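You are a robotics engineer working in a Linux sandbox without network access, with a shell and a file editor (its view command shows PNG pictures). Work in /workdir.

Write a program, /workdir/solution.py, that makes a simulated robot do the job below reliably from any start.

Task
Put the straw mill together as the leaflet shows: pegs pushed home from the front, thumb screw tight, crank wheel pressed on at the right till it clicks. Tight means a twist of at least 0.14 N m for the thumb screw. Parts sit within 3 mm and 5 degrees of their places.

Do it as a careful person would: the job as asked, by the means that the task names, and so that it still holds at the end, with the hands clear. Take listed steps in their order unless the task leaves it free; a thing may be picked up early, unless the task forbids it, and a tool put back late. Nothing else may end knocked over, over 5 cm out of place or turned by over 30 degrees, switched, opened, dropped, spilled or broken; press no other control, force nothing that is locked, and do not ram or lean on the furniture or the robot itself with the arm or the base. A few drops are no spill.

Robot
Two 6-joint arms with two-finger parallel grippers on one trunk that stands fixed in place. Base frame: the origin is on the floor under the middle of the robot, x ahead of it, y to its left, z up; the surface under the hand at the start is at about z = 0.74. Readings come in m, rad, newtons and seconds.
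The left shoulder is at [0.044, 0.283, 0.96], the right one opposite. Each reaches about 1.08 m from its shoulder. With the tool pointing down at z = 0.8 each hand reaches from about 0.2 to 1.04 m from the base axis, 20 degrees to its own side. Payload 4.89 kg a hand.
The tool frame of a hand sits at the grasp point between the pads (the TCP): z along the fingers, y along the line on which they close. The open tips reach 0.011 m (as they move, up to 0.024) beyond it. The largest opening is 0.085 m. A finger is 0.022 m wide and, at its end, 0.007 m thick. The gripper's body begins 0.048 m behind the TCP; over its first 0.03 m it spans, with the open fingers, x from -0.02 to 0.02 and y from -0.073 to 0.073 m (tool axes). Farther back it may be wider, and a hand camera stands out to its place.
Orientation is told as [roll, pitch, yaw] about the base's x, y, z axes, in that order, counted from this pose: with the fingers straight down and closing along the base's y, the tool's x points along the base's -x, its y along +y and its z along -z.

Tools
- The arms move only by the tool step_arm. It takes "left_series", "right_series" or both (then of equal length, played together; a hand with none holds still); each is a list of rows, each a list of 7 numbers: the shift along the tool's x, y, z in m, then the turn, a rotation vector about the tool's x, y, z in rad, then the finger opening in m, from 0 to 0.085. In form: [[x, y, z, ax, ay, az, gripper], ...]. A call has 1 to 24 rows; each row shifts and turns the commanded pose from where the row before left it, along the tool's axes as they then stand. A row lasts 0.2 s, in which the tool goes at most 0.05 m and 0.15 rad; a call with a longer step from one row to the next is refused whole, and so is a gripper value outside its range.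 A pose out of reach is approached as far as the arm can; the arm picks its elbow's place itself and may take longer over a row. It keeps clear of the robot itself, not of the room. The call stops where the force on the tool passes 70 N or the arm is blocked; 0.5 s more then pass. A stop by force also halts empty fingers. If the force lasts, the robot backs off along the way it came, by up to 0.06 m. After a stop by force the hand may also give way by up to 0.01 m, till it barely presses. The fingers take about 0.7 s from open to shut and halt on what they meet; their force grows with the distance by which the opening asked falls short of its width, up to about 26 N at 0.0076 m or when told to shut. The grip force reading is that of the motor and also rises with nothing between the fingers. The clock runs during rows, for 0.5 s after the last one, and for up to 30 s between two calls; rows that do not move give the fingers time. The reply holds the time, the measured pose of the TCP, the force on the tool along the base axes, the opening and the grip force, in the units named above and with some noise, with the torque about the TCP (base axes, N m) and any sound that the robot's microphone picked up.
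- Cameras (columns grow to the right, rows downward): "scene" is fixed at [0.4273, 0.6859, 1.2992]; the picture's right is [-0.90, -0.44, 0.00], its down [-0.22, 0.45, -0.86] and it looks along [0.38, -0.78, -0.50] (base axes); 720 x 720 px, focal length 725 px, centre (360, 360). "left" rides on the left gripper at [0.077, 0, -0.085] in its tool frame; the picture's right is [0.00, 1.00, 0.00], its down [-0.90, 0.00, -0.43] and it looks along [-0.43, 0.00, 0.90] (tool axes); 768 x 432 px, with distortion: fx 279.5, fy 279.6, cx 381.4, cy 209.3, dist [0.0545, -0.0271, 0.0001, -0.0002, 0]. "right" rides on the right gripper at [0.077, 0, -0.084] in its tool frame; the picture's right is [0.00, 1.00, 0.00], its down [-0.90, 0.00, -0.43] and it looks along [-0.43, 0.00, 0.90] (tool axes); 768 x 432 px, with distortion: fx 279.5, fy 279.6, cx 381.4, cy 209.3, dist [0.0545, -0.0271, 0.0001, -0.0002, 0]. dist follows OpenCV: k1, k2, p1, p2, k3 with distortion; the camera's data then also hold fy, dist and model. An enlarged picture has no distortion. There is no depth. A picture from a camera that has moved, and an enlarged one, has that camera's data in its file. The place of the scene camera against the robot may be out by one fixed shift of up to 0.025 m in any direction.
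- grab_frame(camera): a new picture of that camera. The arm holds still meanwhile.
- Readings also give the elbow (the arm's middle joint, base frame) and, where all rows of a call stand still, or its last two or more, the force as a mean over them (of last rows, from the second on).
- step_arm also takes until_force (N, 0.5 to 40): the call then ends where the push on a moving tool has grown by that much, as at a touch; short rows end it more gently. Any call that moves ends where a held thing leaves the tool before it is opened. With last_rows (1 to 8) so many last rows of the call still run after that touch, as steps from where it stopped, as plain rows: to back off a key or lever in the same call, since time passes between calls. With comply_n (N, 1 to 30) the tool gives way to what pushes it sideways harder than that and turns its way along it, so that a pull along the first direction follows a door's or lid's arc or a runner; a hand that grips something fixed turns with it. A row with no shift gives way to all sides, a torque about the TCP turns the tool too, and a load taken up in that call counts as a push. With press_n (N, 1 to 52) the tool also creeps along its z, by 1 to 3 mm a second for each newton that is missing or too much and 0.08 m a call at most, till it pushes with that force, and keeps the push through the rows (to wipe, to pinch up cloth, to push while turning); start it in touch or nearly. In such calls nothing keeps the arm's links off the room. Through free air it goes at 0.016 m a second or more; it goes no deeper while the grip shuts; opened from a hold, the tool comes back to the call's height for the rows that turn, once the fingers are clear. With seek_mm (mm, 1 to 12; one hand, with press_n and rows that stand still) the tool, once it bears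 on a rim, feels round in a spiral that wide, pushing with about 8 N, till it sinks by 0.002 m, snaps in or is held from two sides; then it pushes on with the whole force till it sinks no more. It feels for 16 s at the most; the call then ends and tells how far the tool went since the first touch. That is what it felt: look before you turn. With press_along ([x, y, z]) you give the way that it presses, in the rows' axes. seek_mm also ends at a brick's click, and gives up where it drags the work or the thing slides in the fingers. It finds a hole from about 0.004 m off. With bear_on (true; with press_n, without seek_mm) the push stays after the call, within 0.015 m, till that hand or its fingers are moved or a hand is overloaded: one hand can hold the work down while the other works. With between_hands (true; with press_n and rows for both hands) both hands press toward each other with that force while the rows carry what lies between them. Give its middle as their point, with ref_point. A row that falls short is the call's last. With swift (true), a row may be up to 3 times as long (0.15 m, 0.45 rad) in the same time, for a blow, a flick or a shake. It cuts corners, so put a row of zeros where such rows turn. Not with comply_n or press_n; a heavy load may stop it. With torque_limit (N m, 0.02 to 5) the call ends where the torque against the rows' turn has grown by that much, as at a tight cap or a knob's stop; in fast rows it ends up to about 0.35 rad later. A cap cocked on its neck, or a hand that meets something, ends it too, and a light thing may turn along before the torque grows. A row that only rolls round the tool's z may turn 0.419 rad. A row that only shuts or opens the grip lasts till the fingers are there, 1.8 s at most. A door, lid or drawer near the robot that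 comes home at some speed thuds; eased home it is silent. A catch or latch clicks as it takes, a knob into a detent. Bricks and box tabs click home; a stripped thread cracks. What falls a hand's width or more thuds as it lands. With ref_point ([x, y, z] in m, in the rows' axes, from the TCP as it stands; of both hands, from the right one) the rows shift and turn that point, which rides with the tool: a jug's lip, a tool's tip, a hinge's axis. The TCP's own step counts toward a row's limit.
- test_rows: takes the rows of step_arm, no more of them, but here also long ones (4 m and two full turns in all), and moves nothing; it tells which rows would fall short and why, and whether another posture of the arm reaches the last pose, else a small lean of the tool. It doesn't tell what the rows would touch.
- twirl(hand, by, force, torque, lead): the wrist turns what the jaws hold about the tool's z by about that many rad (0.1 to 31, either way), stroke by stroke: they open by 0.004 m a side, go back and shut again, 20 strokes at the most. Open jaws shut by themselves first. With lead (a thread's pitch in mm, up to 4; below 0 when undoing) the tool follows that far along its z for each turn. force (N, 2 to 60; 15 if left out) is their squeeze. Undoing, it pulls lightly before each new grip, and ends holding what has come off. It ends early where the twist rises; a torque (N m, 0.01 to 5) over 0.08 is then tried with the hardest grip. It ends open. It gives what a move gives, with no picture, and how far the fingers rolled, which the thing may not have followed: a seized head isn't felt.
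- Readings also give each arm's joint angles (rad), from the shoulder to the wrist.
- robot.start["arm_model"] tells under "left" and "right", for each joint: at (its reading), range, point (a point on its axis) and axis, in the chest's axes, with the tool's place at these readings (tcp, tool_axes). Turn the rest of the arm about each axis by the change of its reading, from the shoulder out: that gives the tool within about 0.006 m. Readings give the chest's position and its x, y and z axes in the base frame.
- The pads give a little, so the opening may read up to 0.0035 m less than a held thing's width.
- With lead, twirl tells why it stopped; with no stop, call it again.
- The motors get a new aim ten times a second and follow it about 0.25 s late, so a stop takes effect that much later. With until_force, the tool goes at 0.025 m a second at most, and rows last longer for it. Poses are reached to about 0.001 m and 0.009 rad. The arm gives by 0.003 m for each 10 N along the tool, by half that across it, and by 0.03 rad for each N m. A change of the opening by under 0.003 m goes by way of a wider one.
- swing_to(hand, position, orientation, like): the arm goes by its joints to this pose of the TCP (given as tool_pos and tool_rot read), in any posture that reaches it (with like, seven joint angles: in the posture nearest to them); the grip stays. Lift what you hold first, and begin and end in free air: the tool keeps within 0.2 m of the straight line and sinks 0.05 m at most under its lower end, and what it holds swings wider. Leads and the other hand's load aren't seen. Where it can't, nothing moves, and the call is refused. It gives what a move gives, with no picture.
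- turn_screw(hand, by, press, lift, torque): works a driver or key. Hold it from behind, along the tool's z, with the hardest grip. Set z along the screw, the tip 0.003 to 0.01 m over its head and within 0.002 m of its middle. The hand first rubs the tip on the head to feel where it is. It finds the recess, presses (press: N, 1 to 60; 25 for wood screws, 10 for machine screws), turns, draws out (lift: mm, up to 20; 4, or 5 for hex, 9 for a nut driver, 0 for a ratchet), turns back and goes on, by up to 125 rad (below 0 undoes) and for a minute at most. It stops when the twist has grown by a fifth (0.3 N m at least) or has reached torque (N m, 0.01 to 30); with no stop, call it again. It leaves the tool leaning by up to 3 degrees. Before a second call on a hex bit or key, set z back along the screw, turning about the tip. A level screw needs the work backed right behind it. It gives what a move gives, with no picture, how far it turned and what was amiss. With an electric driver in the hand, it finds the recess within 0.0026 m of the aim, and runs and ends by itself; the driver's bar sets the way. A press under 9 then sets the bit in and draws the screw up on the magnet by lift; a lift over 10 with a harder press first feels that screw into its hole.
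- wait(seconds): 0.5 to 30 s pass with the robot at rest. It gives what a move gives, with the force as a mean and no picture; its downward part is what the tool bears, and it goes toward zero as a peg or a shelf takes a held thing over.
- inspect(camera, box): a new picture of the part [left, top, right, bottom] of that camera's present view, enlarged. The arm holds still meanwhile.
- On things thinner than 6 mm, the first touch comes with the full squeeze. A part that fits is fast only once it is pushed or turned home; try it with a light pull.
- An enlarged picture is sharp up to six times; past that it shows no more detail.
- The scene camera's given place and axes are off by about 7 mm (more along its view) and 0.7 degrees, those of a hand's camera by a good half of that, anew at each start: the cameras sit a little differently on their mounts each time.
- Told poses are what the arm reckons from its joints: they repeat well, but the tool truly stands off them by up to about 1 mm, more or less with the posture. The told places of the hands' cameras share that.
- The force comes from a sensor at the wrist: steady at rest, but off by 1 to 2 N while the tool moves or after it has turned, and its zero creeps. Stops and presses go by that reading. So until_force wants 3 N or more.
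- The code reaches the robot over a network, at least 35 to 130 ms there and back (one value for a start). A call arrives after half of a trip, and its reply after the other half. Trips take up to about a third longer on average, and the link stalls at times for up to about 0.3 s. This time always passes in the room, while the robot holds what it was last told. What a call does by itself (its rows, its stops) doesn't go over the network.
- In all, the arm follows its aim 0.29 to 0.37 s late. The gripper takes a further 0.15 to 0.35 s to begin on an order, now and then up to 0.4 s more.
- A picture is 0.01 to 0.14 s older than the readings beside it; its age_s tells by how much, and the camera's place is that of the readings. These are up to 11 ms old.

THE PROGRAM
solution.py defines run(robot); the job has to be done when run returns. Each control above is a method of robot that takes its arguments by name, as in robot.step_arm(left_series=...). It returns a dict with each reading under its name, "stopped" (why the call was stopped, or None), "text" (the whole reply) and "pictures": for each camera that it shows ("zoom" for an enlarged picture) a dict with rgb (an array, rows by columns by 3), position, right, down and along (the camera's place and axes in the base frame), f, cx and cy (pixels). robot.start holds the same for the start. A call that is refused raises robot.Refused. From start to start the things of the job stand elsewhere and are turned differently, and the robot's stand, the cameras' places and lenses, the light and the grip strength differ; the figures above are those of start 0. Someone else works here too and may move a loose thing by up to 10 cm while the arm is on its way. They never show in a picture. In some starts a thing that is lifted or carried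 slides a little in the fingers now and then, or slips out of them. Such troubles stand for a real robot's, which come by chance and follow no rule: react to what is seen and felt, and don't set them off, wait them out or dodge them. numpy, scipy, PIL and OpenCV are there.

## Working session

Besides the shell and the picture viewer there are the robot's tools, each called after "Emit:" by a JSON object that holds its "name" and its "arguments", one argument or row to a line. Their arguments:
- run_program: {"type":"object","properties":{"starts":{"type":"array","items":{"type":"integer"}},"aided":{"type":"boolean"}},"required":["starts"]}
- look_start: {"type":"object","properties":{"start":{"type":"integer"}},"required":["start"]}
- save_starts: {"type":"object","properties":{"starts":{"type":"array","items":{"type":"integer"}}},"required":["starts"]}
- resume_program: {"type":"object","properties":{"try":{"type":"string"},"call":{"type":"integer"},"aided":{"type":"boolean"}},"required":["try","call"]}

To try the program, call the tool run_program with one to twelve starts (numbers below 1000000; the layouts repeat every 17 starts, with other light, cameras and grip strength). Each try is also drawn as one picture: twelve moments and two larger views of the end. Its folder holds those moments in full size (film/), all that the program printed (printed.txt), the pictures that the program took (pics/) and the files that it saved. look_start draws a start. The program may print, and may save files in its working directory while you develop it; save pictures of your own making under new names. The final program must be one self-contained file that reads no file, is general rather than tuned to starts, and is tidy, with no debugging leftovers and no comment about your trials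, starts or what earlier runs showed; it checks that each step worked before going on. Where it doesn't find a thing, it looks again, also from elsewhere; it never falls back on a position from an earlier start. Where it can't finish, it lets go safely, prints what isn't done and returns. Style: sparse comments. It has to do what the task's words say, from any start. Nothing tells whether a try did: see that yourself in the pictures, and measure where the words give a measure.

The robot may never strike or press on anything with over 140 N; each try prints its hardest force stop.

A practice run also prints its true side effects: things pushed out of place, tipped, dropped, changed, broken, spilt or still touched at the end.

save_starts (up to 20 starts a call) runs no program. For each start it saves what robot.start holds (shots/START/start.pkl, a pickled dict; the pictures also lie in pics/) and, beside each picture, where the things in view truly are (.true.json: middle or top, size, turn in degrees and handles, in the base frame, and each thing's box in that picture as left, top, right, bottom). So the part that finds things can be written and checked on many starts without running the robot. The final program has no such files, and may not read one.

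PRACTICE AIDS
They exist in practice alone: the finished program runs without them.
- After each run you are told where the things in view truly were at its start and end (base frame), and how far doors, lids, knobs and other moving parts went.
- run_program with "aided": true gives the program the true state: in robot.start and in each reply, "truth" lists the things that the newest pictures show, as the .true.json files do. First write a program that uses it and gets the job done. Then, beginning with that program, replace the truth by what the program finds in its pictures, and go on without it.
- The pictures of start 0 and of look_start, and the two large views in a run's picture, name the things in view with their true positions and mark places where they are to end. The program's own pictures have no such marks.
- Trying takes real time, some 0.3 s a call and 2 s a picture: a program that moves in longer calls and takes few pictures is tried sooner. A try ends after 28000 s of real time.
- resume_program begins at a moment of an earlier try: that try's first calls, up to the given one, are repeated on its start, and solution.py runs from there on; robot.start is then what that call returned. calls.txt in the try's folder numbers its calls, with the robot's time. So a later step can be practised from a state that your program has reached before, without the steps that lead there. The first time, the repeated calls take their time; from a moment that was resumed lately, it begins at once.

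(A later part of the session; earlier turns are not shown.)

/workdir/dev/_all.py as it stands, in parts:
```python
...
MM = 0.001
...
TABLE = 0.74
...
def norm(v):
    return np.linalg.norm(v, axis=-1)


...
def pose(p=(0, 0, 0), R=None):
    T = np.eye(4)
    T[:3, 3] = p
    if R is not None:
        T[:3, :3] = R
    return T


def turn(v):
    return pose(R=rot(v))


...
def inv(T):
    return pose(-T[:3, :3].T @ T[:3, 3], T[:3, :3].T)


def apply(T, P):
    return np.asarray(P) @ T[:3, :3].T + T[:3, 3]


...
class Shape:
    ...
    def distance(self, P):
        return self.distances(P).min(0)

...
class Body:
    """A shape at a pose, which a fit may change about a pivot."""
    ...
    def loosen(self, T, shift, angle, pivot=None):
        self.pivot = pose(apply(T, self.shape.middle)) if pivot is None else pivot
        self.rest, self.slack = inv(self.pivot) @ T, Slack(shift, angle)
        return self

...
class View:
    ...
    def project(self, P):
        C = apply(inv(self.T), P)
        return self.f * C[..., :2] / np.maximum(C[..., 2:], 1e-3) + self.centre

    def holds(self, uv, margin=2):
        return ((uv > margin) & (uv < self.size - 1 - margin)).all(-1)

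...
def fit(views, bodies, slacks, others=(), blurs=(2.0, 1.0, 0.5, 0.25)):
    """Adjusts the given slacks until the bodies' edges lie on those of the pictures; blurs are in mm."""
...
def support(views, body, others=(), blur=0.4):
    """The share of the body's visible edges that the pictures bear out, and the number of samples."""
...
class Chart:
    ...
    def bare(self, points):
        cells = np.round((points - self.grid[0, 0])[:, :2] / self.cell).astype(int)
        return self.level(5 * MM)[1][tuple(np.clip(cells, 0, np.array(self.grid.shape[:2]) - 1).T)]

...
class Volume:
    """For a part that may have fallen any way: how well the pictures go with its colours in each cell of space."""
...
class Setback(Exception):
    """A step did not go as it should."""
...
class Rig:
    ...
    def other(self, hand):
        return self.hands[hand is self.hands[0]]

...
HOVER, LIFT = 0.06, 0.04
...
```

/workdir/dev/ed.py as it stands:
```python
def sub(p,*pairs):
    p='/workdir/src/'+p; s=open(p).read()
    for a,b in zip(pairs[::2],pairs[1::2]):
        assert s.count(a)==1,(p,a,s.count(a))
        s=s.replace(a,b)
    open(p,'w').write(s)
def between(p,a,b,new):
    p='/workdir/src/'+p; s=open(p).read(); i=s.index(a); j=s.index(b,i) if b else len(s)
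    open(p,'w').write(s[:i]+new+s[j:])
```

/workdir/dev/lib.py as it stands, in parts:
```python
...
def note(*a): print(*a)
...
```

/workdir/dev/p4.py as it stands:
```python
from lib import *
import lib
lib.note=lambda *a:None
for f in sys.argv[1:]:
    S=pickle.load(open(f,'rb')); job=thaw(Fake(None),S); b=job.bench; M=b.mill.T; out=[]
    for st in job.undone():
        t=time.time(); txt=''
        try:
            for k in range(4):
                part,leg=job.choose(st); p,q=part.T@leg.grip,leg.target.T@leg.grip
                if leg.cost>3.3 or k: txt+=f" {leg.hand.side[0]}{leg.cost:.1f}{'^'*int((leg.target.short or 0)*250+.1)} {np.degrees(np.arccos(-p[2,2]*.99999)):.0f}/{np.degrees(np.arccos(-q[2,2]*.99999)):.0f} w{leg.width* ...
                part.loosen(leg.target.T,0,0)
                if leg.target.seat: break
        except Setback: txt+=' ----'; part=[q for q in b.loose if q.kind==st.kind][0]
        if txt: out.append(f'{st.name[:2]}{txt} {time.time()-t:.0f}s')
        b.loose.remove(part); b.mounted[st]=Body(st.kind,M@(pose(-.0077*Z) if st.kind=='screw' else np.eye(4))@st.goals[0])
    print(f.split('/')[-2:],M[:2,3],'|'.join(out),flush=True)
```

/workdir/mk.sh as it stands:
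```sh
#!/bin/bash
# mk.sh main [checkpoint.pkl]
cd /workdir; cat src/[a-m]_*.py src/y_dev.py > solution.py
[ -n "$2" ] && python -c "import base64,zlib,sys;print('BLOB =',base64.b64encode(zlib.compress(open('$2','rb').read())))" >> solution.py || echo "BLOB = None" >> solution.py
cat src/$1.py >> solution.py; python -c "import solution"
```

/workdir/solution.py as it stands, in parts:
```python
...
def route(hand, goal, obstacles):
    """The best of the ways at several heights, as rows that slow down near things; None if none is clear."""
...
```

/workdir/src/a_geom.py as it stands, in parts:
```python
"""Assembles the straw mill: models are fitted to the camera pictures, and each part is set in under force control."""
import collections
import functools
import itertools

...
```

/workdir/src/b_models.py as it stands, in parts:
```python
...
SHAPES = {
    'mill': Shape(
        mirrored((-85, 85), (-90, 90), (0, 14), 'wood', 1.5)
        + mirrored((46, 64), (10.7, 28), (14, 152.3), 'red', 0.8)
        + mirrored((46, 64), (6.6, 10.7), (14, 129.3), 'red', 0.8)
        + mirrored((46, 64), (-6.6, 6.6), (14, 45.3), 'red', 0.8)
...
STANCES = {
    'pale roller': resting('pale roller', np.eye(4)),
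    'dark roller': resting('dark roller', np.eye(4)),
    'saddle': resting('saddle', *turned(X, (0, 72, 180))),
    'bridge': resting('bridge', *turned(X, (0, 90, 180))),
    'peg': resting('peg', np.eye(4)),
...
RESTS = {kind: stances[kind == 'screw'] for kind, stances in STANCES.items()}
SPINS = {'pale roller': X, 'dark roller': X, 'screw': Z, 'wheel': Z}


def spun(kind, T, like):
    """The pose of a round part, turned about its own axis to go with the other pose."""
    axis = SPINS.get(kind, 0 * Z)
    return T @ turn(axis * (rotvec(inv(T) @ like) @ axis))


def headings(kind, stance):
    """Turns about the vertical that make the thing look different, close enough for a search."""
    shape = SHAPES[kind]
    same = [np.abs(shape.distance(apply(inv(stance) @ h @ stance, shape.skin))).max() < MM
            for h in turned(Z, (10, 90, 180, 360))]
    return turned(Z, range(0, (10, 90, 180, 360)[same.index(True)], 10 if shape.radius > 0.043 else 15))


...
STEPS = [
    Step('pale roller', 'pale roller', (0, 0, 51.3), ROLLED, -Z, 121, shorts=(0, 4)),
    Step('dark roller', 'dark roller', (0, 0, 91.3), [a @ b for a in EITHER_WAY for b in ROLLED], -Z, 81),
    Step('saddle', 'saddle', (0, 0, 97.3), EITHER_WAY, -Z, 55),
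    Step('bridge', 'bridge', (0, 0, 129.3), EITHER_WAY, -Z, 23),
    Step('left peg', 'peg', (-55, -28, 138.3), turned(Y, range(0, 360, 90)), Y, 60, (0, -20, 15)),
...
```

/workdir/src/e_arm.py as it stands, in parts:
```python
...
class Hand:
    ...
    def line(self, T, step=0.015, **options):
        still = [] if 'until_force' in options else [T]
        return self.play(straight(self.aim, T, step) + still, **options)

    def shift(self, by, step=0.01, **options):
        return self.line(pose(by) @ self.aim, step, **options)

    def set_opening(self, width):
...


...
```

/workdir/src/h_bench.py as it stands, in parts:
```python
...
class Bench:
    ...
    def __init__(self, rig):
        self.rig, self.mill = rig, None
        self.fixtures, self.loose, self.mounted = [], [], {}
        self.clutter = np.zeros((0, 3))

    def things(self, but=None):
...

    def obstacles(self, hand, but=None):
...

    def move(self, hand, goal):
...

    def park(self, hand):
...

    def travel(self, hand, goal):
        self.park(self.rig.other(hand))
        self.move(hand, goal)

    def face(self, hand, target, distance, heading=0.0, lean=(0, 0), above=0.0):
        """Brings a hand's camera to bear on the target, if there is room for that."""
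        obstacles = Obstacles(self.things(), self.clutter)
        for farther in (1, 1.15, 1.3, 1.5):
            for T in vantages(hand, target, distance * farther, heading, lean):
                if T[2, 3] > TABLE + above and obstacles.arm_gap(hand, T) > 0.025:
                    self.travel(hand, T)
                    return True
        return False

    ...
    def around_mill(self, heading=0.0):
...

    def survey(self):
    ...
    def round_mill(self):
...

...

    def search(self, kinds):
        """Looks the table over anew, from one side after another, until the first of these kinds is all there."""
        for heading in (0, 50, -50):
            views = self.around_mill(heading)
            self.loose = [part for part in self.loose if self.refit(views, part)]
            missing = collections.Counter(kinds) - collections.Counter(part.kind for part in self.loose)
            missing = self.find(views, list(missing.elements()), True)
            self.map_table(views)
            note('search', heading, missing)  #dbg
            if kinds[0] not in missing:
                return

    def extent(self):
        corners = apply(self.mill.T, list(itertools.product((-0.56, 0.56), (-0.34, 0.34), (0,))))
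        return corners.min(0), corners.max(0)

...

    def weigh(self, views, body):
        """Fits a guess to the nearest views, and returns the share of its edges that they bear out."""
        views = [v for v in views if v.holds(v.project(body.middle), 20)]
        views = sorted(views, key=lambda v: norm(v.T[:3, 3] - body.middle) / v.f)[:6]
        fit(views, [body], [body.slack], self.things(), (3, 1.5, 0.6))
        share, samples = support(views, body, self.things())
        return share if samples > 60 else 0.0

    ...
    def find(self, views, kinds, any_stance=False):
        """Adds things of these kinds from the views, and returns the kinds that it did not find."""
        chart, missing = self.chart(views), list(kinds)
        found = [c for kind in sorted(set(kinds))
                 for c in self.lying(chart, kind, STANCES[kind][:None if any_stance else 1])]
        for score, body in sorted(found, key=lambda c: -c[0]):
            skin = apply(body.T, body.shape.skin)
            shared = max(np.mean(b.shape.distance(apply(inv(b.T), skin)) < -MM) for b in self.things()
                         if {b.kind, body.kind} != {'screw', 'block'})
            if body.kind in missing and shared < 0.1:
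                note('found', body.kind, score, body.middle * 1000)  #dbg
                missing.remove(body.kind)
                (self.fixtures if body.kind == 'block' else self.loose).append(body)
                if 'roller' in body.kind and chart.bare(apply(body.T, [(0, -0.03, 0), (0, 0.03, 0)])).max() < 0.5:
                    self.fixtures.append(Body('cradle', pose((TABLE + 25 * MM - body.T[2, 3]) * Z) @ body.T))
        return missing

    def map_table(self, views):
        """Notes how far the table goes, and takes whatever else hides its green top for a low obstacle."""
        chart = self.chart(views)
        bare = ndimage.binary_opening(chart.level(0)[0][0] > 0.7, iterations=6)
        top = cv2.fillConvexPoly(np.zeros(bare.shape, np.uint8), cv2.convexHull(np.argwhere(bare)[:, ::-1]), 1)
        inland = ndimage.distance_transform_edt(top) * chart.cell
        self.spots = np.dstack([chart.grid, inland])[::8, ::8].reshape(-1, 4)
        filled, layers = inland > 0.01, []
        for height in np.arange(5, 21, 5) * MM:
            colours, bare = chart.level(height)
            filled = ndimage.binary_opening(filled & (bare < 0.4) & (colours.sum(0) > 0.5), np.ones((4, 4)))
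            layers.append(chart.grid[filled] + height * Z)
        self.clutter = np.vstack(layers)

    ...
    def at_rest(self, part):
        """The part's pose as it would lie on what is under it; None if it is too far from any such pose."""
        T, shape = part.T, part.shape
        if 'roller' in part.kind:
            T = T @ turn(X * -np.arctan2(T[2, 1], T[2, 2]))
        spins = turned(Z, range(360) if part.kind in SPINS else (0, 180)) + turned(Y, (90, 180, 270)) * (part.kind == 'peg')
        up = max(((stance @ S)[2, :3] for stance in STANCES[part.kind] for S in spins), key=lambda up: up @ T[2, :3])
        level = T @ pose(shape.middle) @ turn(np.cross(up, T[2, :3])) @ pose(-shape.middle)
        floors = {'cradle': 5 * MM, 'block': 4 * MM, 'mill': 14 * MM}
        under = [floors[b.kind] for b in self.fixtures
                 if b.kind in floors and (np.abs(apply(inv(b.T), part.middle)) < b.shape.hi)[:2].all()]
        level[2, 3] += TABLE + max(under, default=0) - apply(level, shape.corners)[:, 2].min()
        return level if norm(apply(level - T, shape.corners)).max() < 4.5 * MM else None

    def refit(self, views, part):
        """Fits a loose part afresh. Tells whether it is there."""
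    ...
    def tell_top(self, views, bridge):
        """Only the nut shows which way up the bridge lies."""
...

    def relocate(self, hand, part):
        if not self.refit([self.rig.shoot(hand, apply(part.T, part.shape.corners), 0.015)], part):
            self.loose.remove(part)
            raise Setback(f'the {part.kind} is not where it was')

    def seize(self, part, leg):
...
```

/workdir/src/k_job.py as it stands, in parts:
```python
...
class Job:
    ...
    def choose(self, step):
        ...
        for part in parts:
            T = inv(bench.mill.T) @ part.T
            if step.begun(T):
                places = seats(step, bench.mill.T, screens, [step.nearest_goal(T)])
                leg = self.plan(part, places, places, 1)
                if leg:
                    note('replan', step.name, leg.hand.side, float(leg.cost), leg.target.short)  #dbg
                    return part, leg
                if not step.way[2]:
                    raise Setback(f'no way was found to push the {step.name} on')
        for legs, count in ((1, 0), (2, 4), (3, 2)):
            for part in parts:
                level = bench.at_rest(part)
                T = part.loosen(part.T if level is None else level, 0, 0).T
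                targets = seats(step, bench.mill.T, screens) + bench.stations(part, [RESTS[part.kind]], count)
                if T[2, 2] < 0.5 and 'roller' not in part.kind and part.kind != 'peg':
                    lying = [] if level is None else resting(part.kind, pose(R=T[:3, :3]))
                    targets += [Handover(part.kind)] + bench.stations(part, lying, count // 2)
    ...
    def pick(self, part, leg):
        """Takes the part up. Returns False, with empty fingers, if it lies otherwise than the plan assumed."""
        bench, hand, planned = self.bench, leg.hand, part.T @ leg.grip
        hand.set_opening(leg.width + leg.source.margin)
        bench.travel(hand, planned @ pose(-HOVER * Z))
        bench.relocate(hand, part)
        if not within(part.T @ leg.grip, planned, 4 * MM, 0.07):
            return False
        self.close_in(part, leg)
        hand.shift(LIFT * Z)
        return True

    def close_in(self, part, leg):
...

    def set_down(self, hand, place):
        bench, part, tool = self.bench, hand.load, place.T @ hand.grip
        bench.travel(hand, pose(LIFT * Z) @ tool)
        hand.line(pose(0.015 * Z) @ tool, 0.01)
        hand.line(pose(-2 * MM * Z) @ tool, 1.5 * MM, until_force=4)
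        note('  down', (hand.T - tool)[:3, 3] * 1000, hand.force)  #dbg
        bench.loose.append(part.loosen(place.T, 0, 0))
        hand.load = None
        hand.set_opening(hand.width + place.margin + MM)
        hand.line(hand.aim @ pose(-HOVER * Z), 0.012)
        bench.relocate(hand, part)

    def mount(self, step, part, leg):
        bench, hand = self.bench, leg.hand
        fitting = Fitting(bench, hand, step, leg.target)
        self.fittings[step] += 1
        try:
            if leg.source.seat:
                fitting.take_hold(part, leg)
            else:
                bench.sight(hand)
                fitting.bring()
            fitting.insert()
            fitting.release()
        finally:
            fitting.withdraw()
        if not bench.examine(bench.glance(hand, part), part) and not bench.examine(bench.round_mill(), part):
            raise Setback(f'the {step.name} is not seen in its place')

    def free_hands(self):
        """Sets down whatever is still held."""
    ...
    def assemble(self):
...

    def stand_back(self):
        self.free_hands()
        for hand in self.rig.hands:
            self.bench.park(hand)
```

```bash
cd /workdir/dev && cp -r ../src ../src_bak_$(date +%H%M) && python - <<'E'
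from ed import *
between('h_bench.py','    def search(self, kinds):','    def extent(self):','''    def search(self, kinds):
        """Looks the table over anew, from one side after another, until the first of these kinds is all there."""
        for heading in (0, 50, -50):
            views = self.around_mill(heading)
            self.loose = [part for part in self.loose if self.refit(views, part)]
            missing = list((collections.Counter(kinds) - collections.Counter(b.kind for b in self.loose)).elements())
            strays = self.fallen(views + self.round_mill(), kinds[0]) if kinds[0] in missing else []
            missing = self.find(views, missing, list(strays), None)
            self.map_table(views)
            note('search', heading, missing)  #dbg
            if kinds[0] not in missing:
                return

''')
between('h_bench.py','    def weigh(self, views, body):','    def map_table(self, views):','''    def weigh(self, views, body, score):
        """Fits a guess to the nearest views. If both its colours' score and its edges speak for it, yields it rated."""
        views = [v for v in views if v.holds(v.project(body.middle), 20)]
        views = sorted(views, key=lambda v: norm(v.T[:3, 3] - body.middle) / v.f)[:6]
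        fit(views, [body], [body.slack], self.things(), (3, 1.5, 0.6))
        share, samples = support(views, body, self.things())
        doubts = sum(b.kind == body.kind and norm(b.middle - body.middle) < 0.01 for b in self.disproved)
        if samples > 60 and share > 0.62 and score > 0.3:
            yield share + score / 2 - 0.15 * doubts, body

    def lying(self, chart, kind, stances):
        for score, T in chart.search(kind, [h @ s for s in stances for h in headings(kind, s)], 7):
            yield from self.weigh(chart.views, Body(kind, T).loosen(T, 5 * MM, (0.01, 0.01, 0.15)), score)

    def fallen(self, views, kind):
        starts = [self.mill.T @ G for step in STEPS if step.kind == kind for G in step.goals]
        for score, T in Volume(views, *self.extent(), self.things(), SHAPES[kind]).search(starts, 20):
            yield from self.weigh(views, Body(kind, T).loosen(upright(kind, T), 5 * MM, 0.2), score)

    def find(self, views, kinds, strays=(), stances=1):
        """Adds things of these kinds from the views, and returns the kinds that it did not find."""
        chart, missing = self.chart(views), list(kinds)
        found = [c for kind in sorted(set(kinds)) for c in self.lying(chart, kind, STANCES[kind][:stances])]
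        for score, body in sorted([*found, *strays], key=lambda c: -c[0]):
            skin = apply(body.T, body.shape.skin)
            shared = max(np.mean(b.shape.distance(apply(inv(b.T), skin)) < -MM) for b in self.things()
                         if {b.kind, body.kind} not in NESTING)
            if body.kind in missing and shared < 0.1 and score > 0.77:
                note('found', body.kind, score, body.middle * 1000, any(body is s[1] for s in strays))  #dbg
                missing.remove(body.kind)
                (self.fixtures if body.kind == 'block' else self.loose).append(body)
                if body.kind == 'bridge' and strays:
                    self.tell_top(views, body)
                if 'roller' in body.kind and abs(body.T[2, 3] - TABLE - 25 * MM) < 0.01 and not strays:
                    if chart.bare(apply(body.T, [(0, -0.03, 0), (0, 0.03, 0)])).max() < 0.5:
                        self.fixtures.append(Body('cradle', pose((TABLE + 25 * MM - body.T[2, 3]) * Z) @ body.T))
        return missing

''')
sub('h_bench.py',"self.fixtures, self.loose, self.mounted = [], [], {}","self.fixtures, self.loose, self.mounted, self.disproved = [], [], {}, []",
"""            self.loose.remove(part)
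            raise Setback(f'the {part.kind} is not where it was')""","""            self.loose.remove(part)
            self.disproved.append(part)
            raise Setback(f'the {part.kind} is not where it was')""",
"""        T, shape = part.T, part.shape
        if 'roller' in part.kind:
            T = T @ turn(X * -np.arctan2(T[2, 1], T[2, 2]))
""","""        T, shape = upright(part.kind, part.T), part.shape
""")
sub('b_models.py',"""'screw': Z, 'wheel': Z}

""","""'screw': Z, 'wheel': Z}
# Pairs of which one goes into a hole in the other.
NESTING = [{'screw', 'block'}, {'screw', 'bridge'}, {'peg', 'mill'}, {'peg', 'bridge'}]


def upright(kind, T):
    return T @ turn(X * -np.arctan2(T[2, 1], T[2, 2])) if 'roller' in kind else T

""")
E
grep -n "cradle" ../src/*.py; grep -n "dropped_at" ../src/[a-m]*.py; grep -h -i "cradle\|moved\|rest" ../runs/020_start*/printed.txt | head; python - <<'E'
import json
for t in json.load(open('/workdir/shots/0/pics/000_scene.true.json'))['things']: print(t['name'],t['centre'],t.get('size'))
E
```

```text
../src/b_models.py:59:    'cradle': Shape(mirrored((-40, 40), (-40, 40), (-25, -20), 'wood')
../src/h_bench.py:209:                        self.fixtures.append(Body('cradle', pose((TABLE + 25 * MM - body.T[2, 3]) * Z) @ body.T))
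../src/h_bench.py:248:        floors = {'cradle': 5 * MM, 'block': 4 * MM, 'mill': 14 * MM}
../src/e_arm.py:141:                kind, self.load, self.rig.dropped_at = self.load.kind, None, here[:3, 3]
../src/e_arm.py:178:        self.heard, self.dropped_at = '', None
long pale roller [0.915, 0.178, 0.765] [0.04, 0.04, 0.147]
short dark roller [0.995, 0.167, 0.765] [0.04, 0.04, 0.128]
brass saddle [0.795, 0.348, 0.753] [0.126, 0.022, 0.026]
beech bridge [0.97, -0.178, 0.749] [0.136, 0.032, 0.018]
locking peg [0.748, -0.169, 0.749] [0.018, 0.084, 0.018]
straw guide [0.673, 0.018, 0.75] [0.054, 0.06, 0.021]
locking peg [0.748, -0.262, 0.749] [0.018, 0.084, 0.018]
straw guide [0.708, 0.216, 0.75] [0.054, 0.06, 0.021]
thumb screw [0.854, -0.309, 0.762] [0.032, 0.032, 0.044]
crank wheel [0.745, -0.356, 0.76] [0.056, 0.056, 0.04]
screw block [0.82, -0.35, 0.752] [0.044, 0.044, 0.024]
```

```bash
cd /workdir/dev && python - <<'E'
from ed import *
sub('b_models.py',"""# Pairs of which one goes into a hole in the other.
NESTING = [{'screw', 'block'}, {'screw', 'bridge'}, {'peg', 'mill'}, {'peg', 'bridge'}]
""","")
sub('h_bench.py',"not in NESTING)","!= {'screw', 'block'})",
"""                if body.kind == 'bridge' and strays:
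                    self.tell_top(views, body)
                if 'roller' in body.kind and abs(body.T[2, 3] - TABLE - 25 * MM) < 0.01 and not strays:
""","""                if 'roller' in body.kind and body.T[2, 3] < TABLE + 29 * MM:
""",
"""            yield from self.weigh(views, Body(kind, T).loosen(upright(kind, T), 5 * MM, 0.2), score)
""","""            for rating, body in self.weigh(views, Body(kind, T).loosen(upright(kind, T), 5 * MM, 0.2), score):
                if kind == 'bridge':
                    self.tell_top(views, body)
                yield rating, body
""",
"""        for heading in (0, 50, -50):
            views = self.around_mill(heading)
""","""        self.loose, self.rig.lost = self.loose + self.rig.lost, []
        for heading in (0, 50, -50):
            views = self.around_mill(heading)
""",
"""            strays = self.fallen(views + self.round_mill(), kinds[0]) if kinds[0] in missing else []
            missing = self.find(views, missing, list(strays), None)
""","""            strays = self.fallen(views + self.round_mill(), kinds[0]) if kinds[0] in missing else []
            missing = self.find(views, missing, strays, None)
""")
sub('e_arm.py',"""                kind, self.load, self.rig.dropped_at = self.load.kind, None, here[:3, 3]
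                raise Setback(f'the {kind} slipped out of the fingers')
""","""                part, self.load = self.load.loosen(here @ inv(self.grip), 0, 0), None
                self.rig.lost.append(part)
                raise Setback(f'the {part.kind} slipped out of the fingers')
""","self.heard, self.dropped_at = '', None","self.heard, self.lost = '', []")
sub('k_job.py',"""                if not step.way[2]:
""","""                if step.kind in ('peg', 'screw', 'wheel') or set(STEPS[STEPS.index(step):]) & set(bench.mounted):
""",
"""        hand.shift(LIFT * Z)
        return True
""","""        if not hand.shift(LIFT * Z, until_force=15):
            self.let_down(hand, part.T @ hand.grip, leg.source.margin)
            raise Setback(f'the {part.kind} is caught under something')
        return True
""")
between('k_job.py','    def set_down(self, hand, place):','    def mount(','''    def let_down(self, hand, tool, margin):
        """Lowers the load until it touches, lets go of it and draws back."""
        hand.line(pose(-2 * MM * Z) @ tool, 1.5 * MM, until_force=4)
        note('  down', (hand.T - tool)[:3, 3] * 1000, hand.force)  #dbg
        self.bench.loose.append(hand.load.loosen(hand.T @ inv(hand.grip), 0, 0))
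        hand.load = None
        hand.set_opening(hand.width + margin + MM)
        hand.line(hand.aim @ pose(-HOVER * Z), 0.012)

    def set_down(self, hand, place):
        part, tool = hand.load, place.T @ hand.grip
        self.bench.travel(hand, pose(LIFT * Z) @ tool)
        hand.line(pose(0.015 * Z) @ tool, 0.01)
        self.let_down(hand, tool, place.margin)
        self.bench.relocate(hand, part.loosen(place.T, 0, 0))

''')
between('k_job.py','    def stand_back(self):',None,'''    def stand_back(self):
        """Empties the hands, if need be onto whatever lies below them, and draws both arms back."""
        with reported():
            self.free_hands()
        for hand in self.rig.hands:
            with reported():
                if hand.load:
                    self.let_down(hand, pose((TABLE - hand.T[2, 3]) * Z) @ hand.aim, 8 * MM)
                self.bench.park(hand)


@contextlib.contextmanager
def reported():
    try:
        yield
    except Setback as setback:
        print(f'Stopped: {setback}.')


def run(robot):
    job = Job(robot)
    try:
        with reported():
            job.bench.survey()
            job.assemble()
    finally:
        job.stand_back()
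    undone = ', '.join(step.name for step in job.undone())
    print(f'Not done: {undone}.' if undone else 'The straw mill is put together.')
''')
sub('a_geom.py',"import collections\n","import collections\nimport contextlib\n")
E
grep -n "#dbg" ../src/[a-m]*.py | grep -v "^[^:]*:[0-9]*: *\(note\|snapshot\|checkpoint\)(" ; grep -n "left the tool" -r ../runs/020_*/replies.txt | head -3; cat ../runs/020_start33/printed.txt
```

```text
../src/k_job.py:43:        part, leg = min(plans, key=lambda plan: plan[1].cost); note('plan', step.name, leg.hand.side, float(leg.cost), 'seat' if leg.target.seat else 'HANDOVER' if isinstance(leg.target, Handover) else leg.target.T[:3, 3] * 1000, getattr(leg.target, 'short', ''), leg.grip[:3, 3] * 1000, leg.width * 1000, leg.skew)  #dbg
../runs/020_start21/replies.txt:1540:stopped in row 14 (right hand): the held thing left the tool; the commanded pose is now the measured one
dark roller: no way was found to bring the dark roller to its place
dark roller: no way was found to bring the dark roller to its place
```

```bash
cd /workdir/dev && python - <<'E'
from ed import *
sub('h_bench.py',"""                    self.travel(hand, T)
                    return True
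""","""                    self.park(self.rig.other(hand))
                    if route(hand, T, self.obstacles(hand)):
                        self.move(hand, T)
                        return True
""")
E
cat > ../mkfinal.sh <<'E'
#!/bin/bash
cd /workdir; cat src/[a-m]_*.py | grep -v '#dbg' > solution.py; python -c "import solution" && python -m pyflakes solution.py 2>/dev/null; wc solution.py
E
chmod +x ../mkfinal.sh; export OMP_NUM_THREADS=1; (time python p4.py cks/1.pkl cks/4.pkl cks/6.pkl) 2>&1 & (python p4.py cks/8.pkl cks/11.pkl cks/16.pkl) ; wait
```

```text
['cks', '1.pkl'] [ 0.84 -0.08] sa l3.7 30/30 w12 1s|ba l7.5 0/0 w54 r4.3 0/0 w54 13s|fr l10.0 26/26 w58k r0.6 12/12 w54 3s|cr r3.9 40/52 w56 3s
['cks', '8.pkl'] [ 0.89 -0.03] sa r3.7 30/30 w12 1s|br r7.6 14/14 w36k r1.4 30/30 w32 2s|ba l14.5 6/6 w54 r11.1^^ 18/18 w54 22s|cr r4.0 40/50 w56 2s
['cks', '4.pkl'] [ 0.89 -0.08] pa l4.5^ 9/19 w40 5s|ba l10.7 0/0 w54 r7.5^^ 15/15 w54 17s|cr r3.9 40/52 w56 2s
['cks', '11.pkl'] [ 0.89 -0.03] sa l12.0 31/31 w16k l4.7 30/30 w12 4s|ba r11.5^^ 19/19 w54 8s|cr r4.0 40/50 w56 2s
['cks', '6.pkl'] [ 0.89 -0.13] pa r3.4 19/7 w40 5s|br r5.3 40/40 w32 0s|ba r5.8^ 11/11 w54 3s|cr r3.8 40/52 w56 2s

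real	1m12.554s
user	1m9.465s
sys	0m2.201s
['cks', '16.pkl'] [ 0.89 -0.03] sa r3.7 30/30 w12 1s|br r4.8 20/20 w32 0s|ba l14.7 0/0 w54 r11.5^^ 19/19 w54 21s|cr r4.0 40/50 w56 2s
```

```bash
cd /workdir && ./mk.sh probe5 && cat dev/sum.sh
```

```text
#!/bin/bash
for d in /workdir/runs/$1_*; do echo "== $(basename $d)"; grep -E "SETBACK|GIVEN|END|search|replan|Error" $d/log.txt | cut -c1-${3:-130} | head -${2:-12}; done
```

Emit:
{"name": "run_program", "arguments": {
  "starts": [100,101,102,103,104,105,106,107]
}}

```text
start 100: the program ran to its end; ended at 940 s after 402 calls; force stops 0; side effects: none; picture: runs/023_start100/film.png
truly, at the start (base frame, m): long pale roller middle [0.919, 0.135, 0.765], turned 94.0 degrees; short dark roller middle [0.999, 0.142, 0.765], turned 84.0 degrees; brass saddle middle [0.736, -0.016, 0.753], turned -103.0 degrees; beech bridge middle [1.003, -0.408, 0.749], turned -28.0 degrees; locking peg middle [0.905, -0.221, 0.749], turned -76.0 degrees; straw guide middle [0.913, 0.269, 0.75], turned 170.0 degrees; locking peg middle [0.707, -0.207, 0.749], turned -62.0 degrees; straw guide middle [0.702, 0.13, 0.75], turned 87.0 degrees; thumb screw middle [0.791, -0.39, 0.762], turned 23.0 degrees; crank wheel middle [0.671, -0.35, 0.76], turned -86.0 degrees
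truly, at the end (base frame, m): long pale roller middle [0.84, -0.088, 0.792], turned 0.0 degrees; short dark roller middle [0.839, -0.079, 0.832], turned 0.0 degrees; brass saddle middle [0.84, -0.079, 0.85], turned 90.0 degrees; beech bridge middle [0.84, -0.08, 0.878], turned 90.0 degrees; locking peg middle [0.83, -0.135, 0.878], turned -90.0 degrees; straw guide middle [0.784, -0.08, 0.804], turned -90.0 degrees; locking peg middle [0.83, -0.025, 0.878], turned -90.0 degrees; straw guide middle [0.896, -0.08, 0.804], turned 90.0 degrees; thumb screw middle [0.84, -0.08, 0.886], turned -63.0 degrees; crank wheel middle [0.84, -0.168, 0.792], turned 2.0 degrees
back guide: the guide slipped out of the fingers

start 101: the program ran to its end; ended at 1121 s after 487 calls; force stops 0; side effects: none; picture: runs/023_start101/film.png
truly, at the start (base frame, m): long pale roller middle [0.836, 0.153, 0.765], turned 123.0 degrees; short dark roller middle [0.902, 0.198, 0.765], turned 114.0 degrees; brass saddle middle [0.72, 0.287, 0.753], turned 83.0 degrees; beech bridge middle [0.96, -0.264, 0.749], turned 98.0 degrees; locking peg middle [0.714, -0.094, 0.749], turned 65.0 degrees; straw guide middle [1.004, 0.335, 0.75], turned 108.0 degrees; locking peg middle [0.763, -0.177, 0.749], turned -97.0 degrees; straw guide middle [0.87, 0.327, 0.75], turned 82.0 degrees; thumb screw middle [0.863, -0.356, 0.766], turned -172.0 degrees; crank wheel middle [0.778, -0.358, 0.76], turned 101.0 degrees
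truly, at the end (base frame, m): long pale roller middle [0.89, -0.038, 0.792], turned 0.0 degrees; short dark roller middle [0.891, -0.029, 0.832], turned 0.0 degrees; brass saddle middle [0.89, -0.03, 0.85], turned 90.0 degrees; beech bridge middle [0.89, -0.03, 0.878], turned 90.0 degrees; locking peg middle [0.88, -0.086, 0.878], turned -90.0 degrees; straw guide middle [0.834, -0.03, 0.804], turned 90.0 degrees; locking peg middle [0.88, 0.024, 0.878], turned -90.0 degrees; straw guide middle [0.946, -0.03, 0.804], turned -90.0 degrees; thumb screw middle [0.89, -0.03, 0.886], turned 99.0 degrees; crank wheel middle [0.89, -0.118, 0.792], turned 179.0 degrees
right peg: the fingers did not close on the peg as they should

start 102: the program ran to its end; ended at 883 s after 390 calls; force stops 0; side effects: none; picture: runs/023_start102/film.png
truly, at the start (base frame, m): long pale roller middle [0.915, 0.178, 0.765], turned 81.0 degrees; short dark roller middle [0.994, 0.167, 0.765], turned 71.0 degrees; brass saddle middle [0.794, 0.348, 0.753], turned 6.0 degrees; beech bridge middle [0.97, -0.178, 0.749], turned -105.0 degrees; locking peg middle [0.748, -0.169, 0.749], turned -120.0 degrees; straw guide middle [0.673, 0.018, 0.75], turned 63.0 degrees; locking peg middle [0.748, -0.262, 0.749], turned -79.0 degrees; straw guide middle [0.708, 0.216, 0.75], turned 54.0 degrees; thumb screw middle [0.854, -0.308, 0.762], turned 88.0 degrees; crank wheel middle [0.745, -0.356, 0.76], turned 71.0 degrees
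truly, at the end (base frame, m): long pale roller middle [0.84, -0.038, 0.792], turned 0.0 degrees; short dark roller middle [0.841, -0.029, 0.832], turned 0.0 degrees; brass saddle middle [0.84, -0.029, 0.85], turned -90.0 degrees; beech bridge middle [0.84, -0.03, 0.878], turned -90.0 degrees; locking peg middle [0.83, -0.085, 0.878], turned -90.0 degrees; straw guide middle [0.896, -0.03, 0.804], turned -90.0 degrees; locking peg middle [0.83, 0.025, 0.878], turned -90.0 degrees; straw guide middle [0.784, -0.03, 0.804], turned 90.0 degrees; thumb screw middle [0.84, -0.03, 0.886], turned 6.0 degrees; crank wheel middle [0.84, -0.118, 0.792], turned 3.0 degrees

start 103: the program ran to its end; ended at 1223 s after 478 calls; force stops 0; side effects: none; picture: runs/023_start103/film.png
truly, at the start (base frame, m): long pale roller middle [0.803, 0.136, 0.765], turned 100.0 degrees; short dark roller middle [0.882, 0.152, 0.765], turned 91.0 degrees; brass saddle middle [0.97, 0.299, 0.753], turned -54.0 degrees; beech bridge middle [0.976, -0.217, 0.749], turned 49.0 degrees; locking peg middle [0.738, -0.249, 0.749], turned -104.0 degrees; straw guide middle [0.801, 0.291, 0.75], turned -139.0 degrees; locking peg middle [0.788, -0.321, 0.749], turned -111.0 degrees; straw guide middle [0.989, -0.018, 0.75], turned 81.0 degrees; thumb screw middle [0.811, -0.401, 0.762], turned -63.0 degrees; crank wheel middle [0.705, -0.423, 0.76], turned -34.0 degrees; screw block middle [0.808, -0.432, 0.752], turned -115.0 degrees
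truly, at the end (base frame, m): long pale roller middle [0.841, -0.089, 0.792], turned 180.0 degrees; short dark roller middle [0.84, -0.08, 0.832], turned 0.0 degrees; brass saddle middle [0.84, -0.08, 0.85], turned -90.0 degrees; beech bridge middle [0.84, -0.08, 0.878], turned 90.0 degrees; locking peg middle [0.828, -0.135, 0.878], turned -91.0 degrees; straw guide middle [0.896, -0.081, 0.804], turned 90.0 degrees; locking peg middle [0.829, -0.025, 0.878], turned -90.0 degrees; straw guide middle [0.674, 0.132, 0.77], turned 146.0 degrees; thumb screw middle [0.84, -0.08, 0.886], turned -149.0 degrees; crank wheel middle [0.705, -0.423, 0.76], turned -34.0 degrees; screw block middle [0.808, -0.432, 0.752], turned -115.0 degrees
saddle: the saddle slipped out of the fingers
back guide: the guide is not where it was
front guide: the guide slipped out of the fingers
front guide: there is no room to set the guide down
front guide: there is no room to set the guide down
front guide: there is no room to set the guide down
front guide: there is no room to set the guide down
front guide: there is no room to set the guide down
front guide: there is no room to set the guide down
front guide: there is no room to set the guide down
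the front guide could not be put in
Stopped: there is no room to set the guide down.

start 104: the program ran to its end; ended at 950 s after 418 calls; force stops 0; side effects: none; picture: runs/023_start104/film.png
truly, at the start (base frame, m): long pale roller middle [0.824, 0.19, 0.765], turned 78.0 degrees; short dark roller middle [0.904, 0.175, 0.765], turned 68.0 degrees; brass saddle middle [0.69, 0.048, 0.753], turned 2.0 degrees; beech bridge middle [0.681, -0.484, 0.749], turned 179.0 degrees; locking peg middle [0.879, -0.239, 0.749], turned 84.0 degrees; straw guide middle [0.713, 0.222, 0.75], turned -73.0 degrees; locking peg middle [0.697, -0.301, 0.749], turned -63.0 degrees; straw guide middle [0.854, 0.34, 0.75], turned -15.0 degrees; thumb screw middle [0.804, -0.36, 0.766], turned -150.0 degrees; crank wheel middle [0.718, -0.41, 0.76], turned -75.0 degrees; screw block middle [0.804, -0.36, 0.752], turned -60.0 degrees
truly, at the end (base frame, m): long pale roller middle [0.84, -0.088, 0.792], turned 0.0 degrees; short dark roller middle [0.841, -0.079, 0.832], turned 0.0 degrees; brass saddle middle [0.84, -0.08, 0.85], turned -90.0 degrees; beech bridge middle [0.84, -0.08, 0.878], turned 90.0 degrees; locking peg middle [0.83, -0.136, 0.878], turned -90.0 degrees; straw guide middle [0.896, -0.08, 0.804], turned -90.0 degrees; locking peg middle [0.83, -0.026, 0.878], turned -90.0 degrees; straw guide middle [0.784, -0.08, 0.804], turned 90.0 degrees; thumb screw middle [0.84, -0.08, 0.886], turned 110.0 degrees; crank wheel middle [0.84, -0.168, 0.792], turned 1.0 degrees; screw block middle [0.804, -0.36, 0.752], turned -60.0 degrees

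start 105: the program ran to its end; ended at 895 s after 392 calls; force stops 0; side effects: none; picture: runs/023_start105/film.png
truly, at the start (base frame, m): long pale roller middle [0.885, 0.122, 0.765], turned 110.0 degrees; short dark roller middle [0.96, 0.151, 0.765], turned 100.0 degrees; brass saddle middle [0.765, -0.047, 0.753], turned 60.0 degrees; beech bridge middle [1.086, -0.463, 0.749], turned 138.0 degrees; locking peg middle [0.78, -0.281, 0.749], turned 100.0 degrees; straw guide middle [0.723, 0.09, 0.75], turned 179.0 degrees; locking peg middle [0.966, -0.372, 0.749], turned -87.0 degrees; straw guide middle [0.954, 0.288, 0.75], turned 41.0 degrees; thumb screw middle [0.92, -0.301, 0.762], turned 100.0 degrees; crank wheel middle [0.797, -0.421, 0.76], turned -93.0 degrees
truly, at the end (base frame, m): long pale roller middle [0.89, -0.138, 0.792], turned -180.0 degrees; short dark roller middle [0.889, -0.13, 0.832], turned 0.0 degrees; brass saddle middle [0.89, -0.13, 0.85], turned -90.0 degrees; beech bridge middle [0.89, -0.131, 0.878], turned -90.0 degrees; locking peg middle [0.88, -0.185, 0.878], turned -90.0 degrees; straw guide middle [0.946, -0.13, 0.804], turned 90.0 degrees; locking peg middle [0.88, -0.075, 0.878], turned -90.0 degrees; straw guide middle [0.834, -0.131, 0.804], turned 90.0 degrees; thumb screw middle [0.89, -0.131, 0.886], turned 33.0 degrees; crank wheel middle [0.89, -0.218, 0.792], turned -180.0 degrees

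start 106: the program ran to its end; ended at 1255 s after 542 calls; force stops 0; side effects: none; picture: runs/023_start106/film.png
truly, at the start (base frame, m): long pale roller middle [0.935, 0.153, 0.765], turned 62.0 degrees; short dark roller middle [1.006, 0.117, 0.765], turned 52.0 degrees; brass saddle middle [0.798, 0.093, 0.753], turned -36.0 degrees; beech bridge middle [0.721, -0.126, 0.749], turned 123.0 degrees; locking peg middle [0.772, -0.238, 0.749], turned -75.0 degrees; straw guide middle [0.773, 0.236, 0.75], turned 25.0 degrees; locking peg middle [0.945, -0.223, 0.749], turned -88.0 degrees; straw guide middle [0.878, 0.329, 0.75], turned -2.0 degrees; thumb screw middle [0.883, -0.425, 0.766], turned -165.0 degrees; crank wheel middle [0.791, -0.463, 0.76], turned -41.0 degrees; screw block middle [0.883, -0.425, 0.752], turned -75.0 degrees
truly, at the end (base frame, m): long pale roller middle [0.89, -0.088, 0.792], turned -180.0 degrees; short dark roller middle [0.889, -0.08, 0.832], turned 0.0 degrees; brass saddle middle [0.89, -0.08, 0.85], turned 90.0 degrees; beech bridge middle [0.89, -0.08, 0.878], turned 90.0 degrees; locking peg middle [0.88, -0.025, 0.878], turned -90.0 degrees; straw guide middle [0.834, -0.08, 0.804], turned 90.0 degrees; locking peg middle [0.88, -0.135, 0.878], turned -90.0 degrees; straw guide middle [0.946, -0.081, 0.804], turned -91.0 degrees; thumb screw middle [0.89, -0.08, 0.886], turned 106.0 degrees; crank wheel middle [0.891, -0.168, 0.792], turned 1.0 degrees
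left peg: the fingers did not close on the peg as they should
front guide: the guide slipped out of the fingers

start 107: the program ran to its end; ended at 880 s after 389 calls; force stops 0; side effects: none; picture: runs/023_start107/film.png
truly, at the start (base frame, m): long pale roller middle [0.824, 0.121, 0.765], turned 89.0 degrees; short dark roller middle [0.904, 0.12, 0.765], turned 79.0 degrees; brass saddle middle [0.704, 0.134, 0.753], turned 27.0 degrees; beech bridge middle [0.93, -0.424, 0.749], turned 115.0 degrees; locking peg middle [0.835, -0.288, 0.749], turned 52.0 degrees; straw guide middle [1.01, 0.108, 0.75], turned -71.0 degrees; locking peg middle [0.698, -0.339, 0.749], turned -96.0 degrees; straw guide middle [0.682, 0.232, 0.75], turned 129.0 degrees; thumb screw middle [0.817, -0.416, 0.762], turned 45.0 degrees; crank wheel middle [0.712, -0.408, 0.76], turned -118.0 degrees; screw block middle [0.82, -0.448, 0.752], turned -111.0 degrees
truly, at the end (base frame, m): long pale roller middle [0.841, -0.138, 0.792], turned 180.0 degrees; short dark roller middle [0.839, -0.129, 0.832], turned 0.0 degrees; brass saddle middle [0.84, -0.129, 0.85], turned -90.0 degrees; beech bridge middle [0.84, -0.13, 0.878], turned -90.0 degrees; locking peg middle [0.83, -0.184, 0.878], turned -90.0 degrees; straw guide middle [0.784, -0.13, 0.804], turned -90.0 degrees; locking peg middle [0.83, -0.075, 0.878], turned -90.0 degrees; straw guide middle [0.896, -0.13, 0.804], turned 90.0 degrees; thumb screw middle [0.84, -0.13, 0.886], turned -54.0 degrees; crank wheel middle [0.841, -0.218, 0.792], turned 1.0 degrees
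```

```bash
cd /workdir; dev/sum.sh 023 20; grep -n "" runs/023_start103/log.txt | tail -48 | cut -c1-220
```

```text
== 023_start100
[261] SETBACK the guide slipped out of the fingers
[297] search 0 []
[402] END [] 127.97
== 023_start101
[164] SETBACK the fingers did not close on the peg as they should
[200] search 0 []
[439] replan left peg right 0.83 0.00
[454] replan right peg right 0.58 0.00
[487] END [] 149.00
== 023_start102
[390] END [] 92.15
== 023_start103
[100] SETBACK the saddle slipped out of the fingers
[137] search 0 []
[315] SETBACK the guide is not where it was
[352] search 0 []
[413] SETBACK the guide slipped out of the fingers
[449] search 0 []
[471] SETBACK there is no room to set the guide down
[471] SETBACK there is no room to set the guide down
[471] SETBACK there is no room to set the guide down
[471] SETBACK there is no room to set the guide down
[471] SETBACK there is no room to set the guide down
[471] SETBACK there is no room to set the guide down
[471] SETBACK there is no room to set the guide down
[471] GIVEN UP the front guide could not be put in
[478] END ['front guide', 'crank wheel'] 203.54
== 023_start104
[370] replan left peg right 0.58 0.00
[385] replan right peg right 0.58 0.00
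[418] END [] 100.74
== 023_start105
[392] END [] 94.54
== 023_start106
[144] SETBACK the fingers did not close on the peg as they should
[180] search 0 []
[381] SETBACK the guide slipped out of the fingers
[418] search 0 []
[480] replan left peg right 0.83 0.00
[495] replan right peg right 0.58 0.00
[509] replan right peg right 0.58 0.00
[542] END [] 180.05
== 023_start107
[341] replan left peg right 0.58 0.00
[356] replan right peg right 0.58 0.00
[389] END [] 98.44
123:[355]   refit guide (0.99 347)  [-0.6 -1.6  0.8  2.3  1.6  0.3]
124:[358]   closed 54.00 38.50 [0.4 1.  0.5] [ 0.  -0.1 -0.6]
125:[362]   down [-0.4 -0.1  0.6] [ 0.6  0.1 -0.4]
126:[365]   refit guide (0.99 347)  [-2.1 -1.3  0.6  3.5  2.4  9.5]
127:[365] plan back guide right 4.09 seat 0.00 [ 0.  0. 33.] 54.00 0.00
128:[369]   refit guide (0.97 347)  [ 1.6  1.1  0.7  1.5  0.4 -0.1]
129:[372]   closed 54.00 38.80 [0.4 0.6 0.8] [-0.2  0.2 -0.2]
130:[374]   sight guide (0.93 322) [ 0.1  0.5 -0.1] [-2.6 -1.3  3.4]
131:[378]   sight guide (1.00 2) (1.00 50) [ 1.  -0.3 -0.6] [-0.2  4.4  0.9] mill (0.98 55) (0.97 351) [0.3 0.1 0.3]
132:[381]   sight guide (0.00 0) (0.98 58) [ 0.4 -0.   0.2] [-1.2  0.7  1.4] mill (0.98 36) (0.98 355) [0.1 0.3 0.3]
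133:[382]   aim [ 0.1  0.3 -2.1]
134:[383]   entered 3.52 [-3.   0.3 -0.2]
135:[384]   in [ 0.3  0.2 -0.5] [-0.2  0.4  0.7] True 
136:[388]   examine guide 0.98 117 [ 0.1 56.  54.3] [-0.2 -0.  -0.3]
137:[388] plan front guide left 9.97 [ 698.2 -240.9  740. ] None [ 3.5 18.8 30.8] 58.00 10.00
138:[392]   refit guide (0.94 356)  [ 1.1 -1.2 -0.1  2.4 -3.9  4.2]
139:[395]   closed 56.00 39.10 [ 0.1 -0.9  0.7] [ 0.5 -0.3 -0.1]
140:[400]   down [-0.7  0.2  0.3] [-0.3 -0.1  0. ]
141:[403]   refit guide (1.00 356)  [ -1.6  -1.1   0.5  -1.1  -5.2 -18.2]
142:[403] plan front guide right 0.59 seat 0.00 [ -0.  -12.8  24.2] 54.00 0.00
143:[407]   refit guide (0.99 347)  [ 1.1  1.3  0.5 -0.8  2.6  0.1]
144:[410]   closed 54.00 38.90 [-0.3 -0.1  0. ] [ 0.4  0.  -0.5]
145:[412]   sight guide (0.97 322) [-0.2  0.3 -0.3] [ 2.6 -1.9  0.2]
146:[413] SETBACK the guide slipped out of the fingers
147:[430]   refit wheel (0.95 472)  [ 0.1 -0.1  0.7 -1.7 -5.9 -1.3]
148:[430]   refit guide (0.27 1695) FREE [   0.6    2.1   -1.2   -0.8  -43.6 -118. ]
149:[449] found guide 1.32 [ 717.5 -161.9  752.5] False
150:[449] search 0 []
151:[449] plan front guide right 5.56 HANDOVER  [ -0.  -12.9  -6.8] 54.00 0.00
152:[453]   refit guide (0.84 195) FREE [ -0.3   1.1   0.6  11.4 -34.    0.9]
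153:[456]   closed 54.40 39.10 [0.4 0.1 0.1] [-0.1  0.5 -0.3]
154:[458]   sight guide (0.82 138) [-0.5  0.4  0.1] [-3.3  1.7  3.8]
155:[461]   slid? 0.66 0.82
156:[461]   sight guide (0.82 161) [2.8 0.1 0.6] [  2.4 227.9  -1.7]
157:[464]   examine guide 0.54 340 [-205.9 -169.7  121.5] [7.1 9.9 0.6]
158:[467]   closed 54.00 38.70 [ 2.5 -0.9  0.5] [ 0.5 -0.3 -0.5]
159:[471]   slid? 0.31 0.73
160:[471]   sight guide (0.73 200) [10.8 -0.9 -9. ] [ -0.9 330.3  -3.1]
161:[471] SETBACK there is no room to set the guide down
162:[471] SETBACK there is no room to set the guide down
163:[471] SETBACK there is no room to set the guide down
164:[471] SETBACK there is no room to set the guide down
165:[471] SETBACK there is no room to set the guide down
166:[471] SETBACK there is no room to set the guide down
167:[471] SETBACK there is no room to set the guide down
168:[471] GIVEN UP the front guide could not be put in
169:[475]   down [ 0.1  0.1 19.8] [-0.3  0.3  0.9]
170:[478] END ['front guide', 'crank wheel'] 203.54
```

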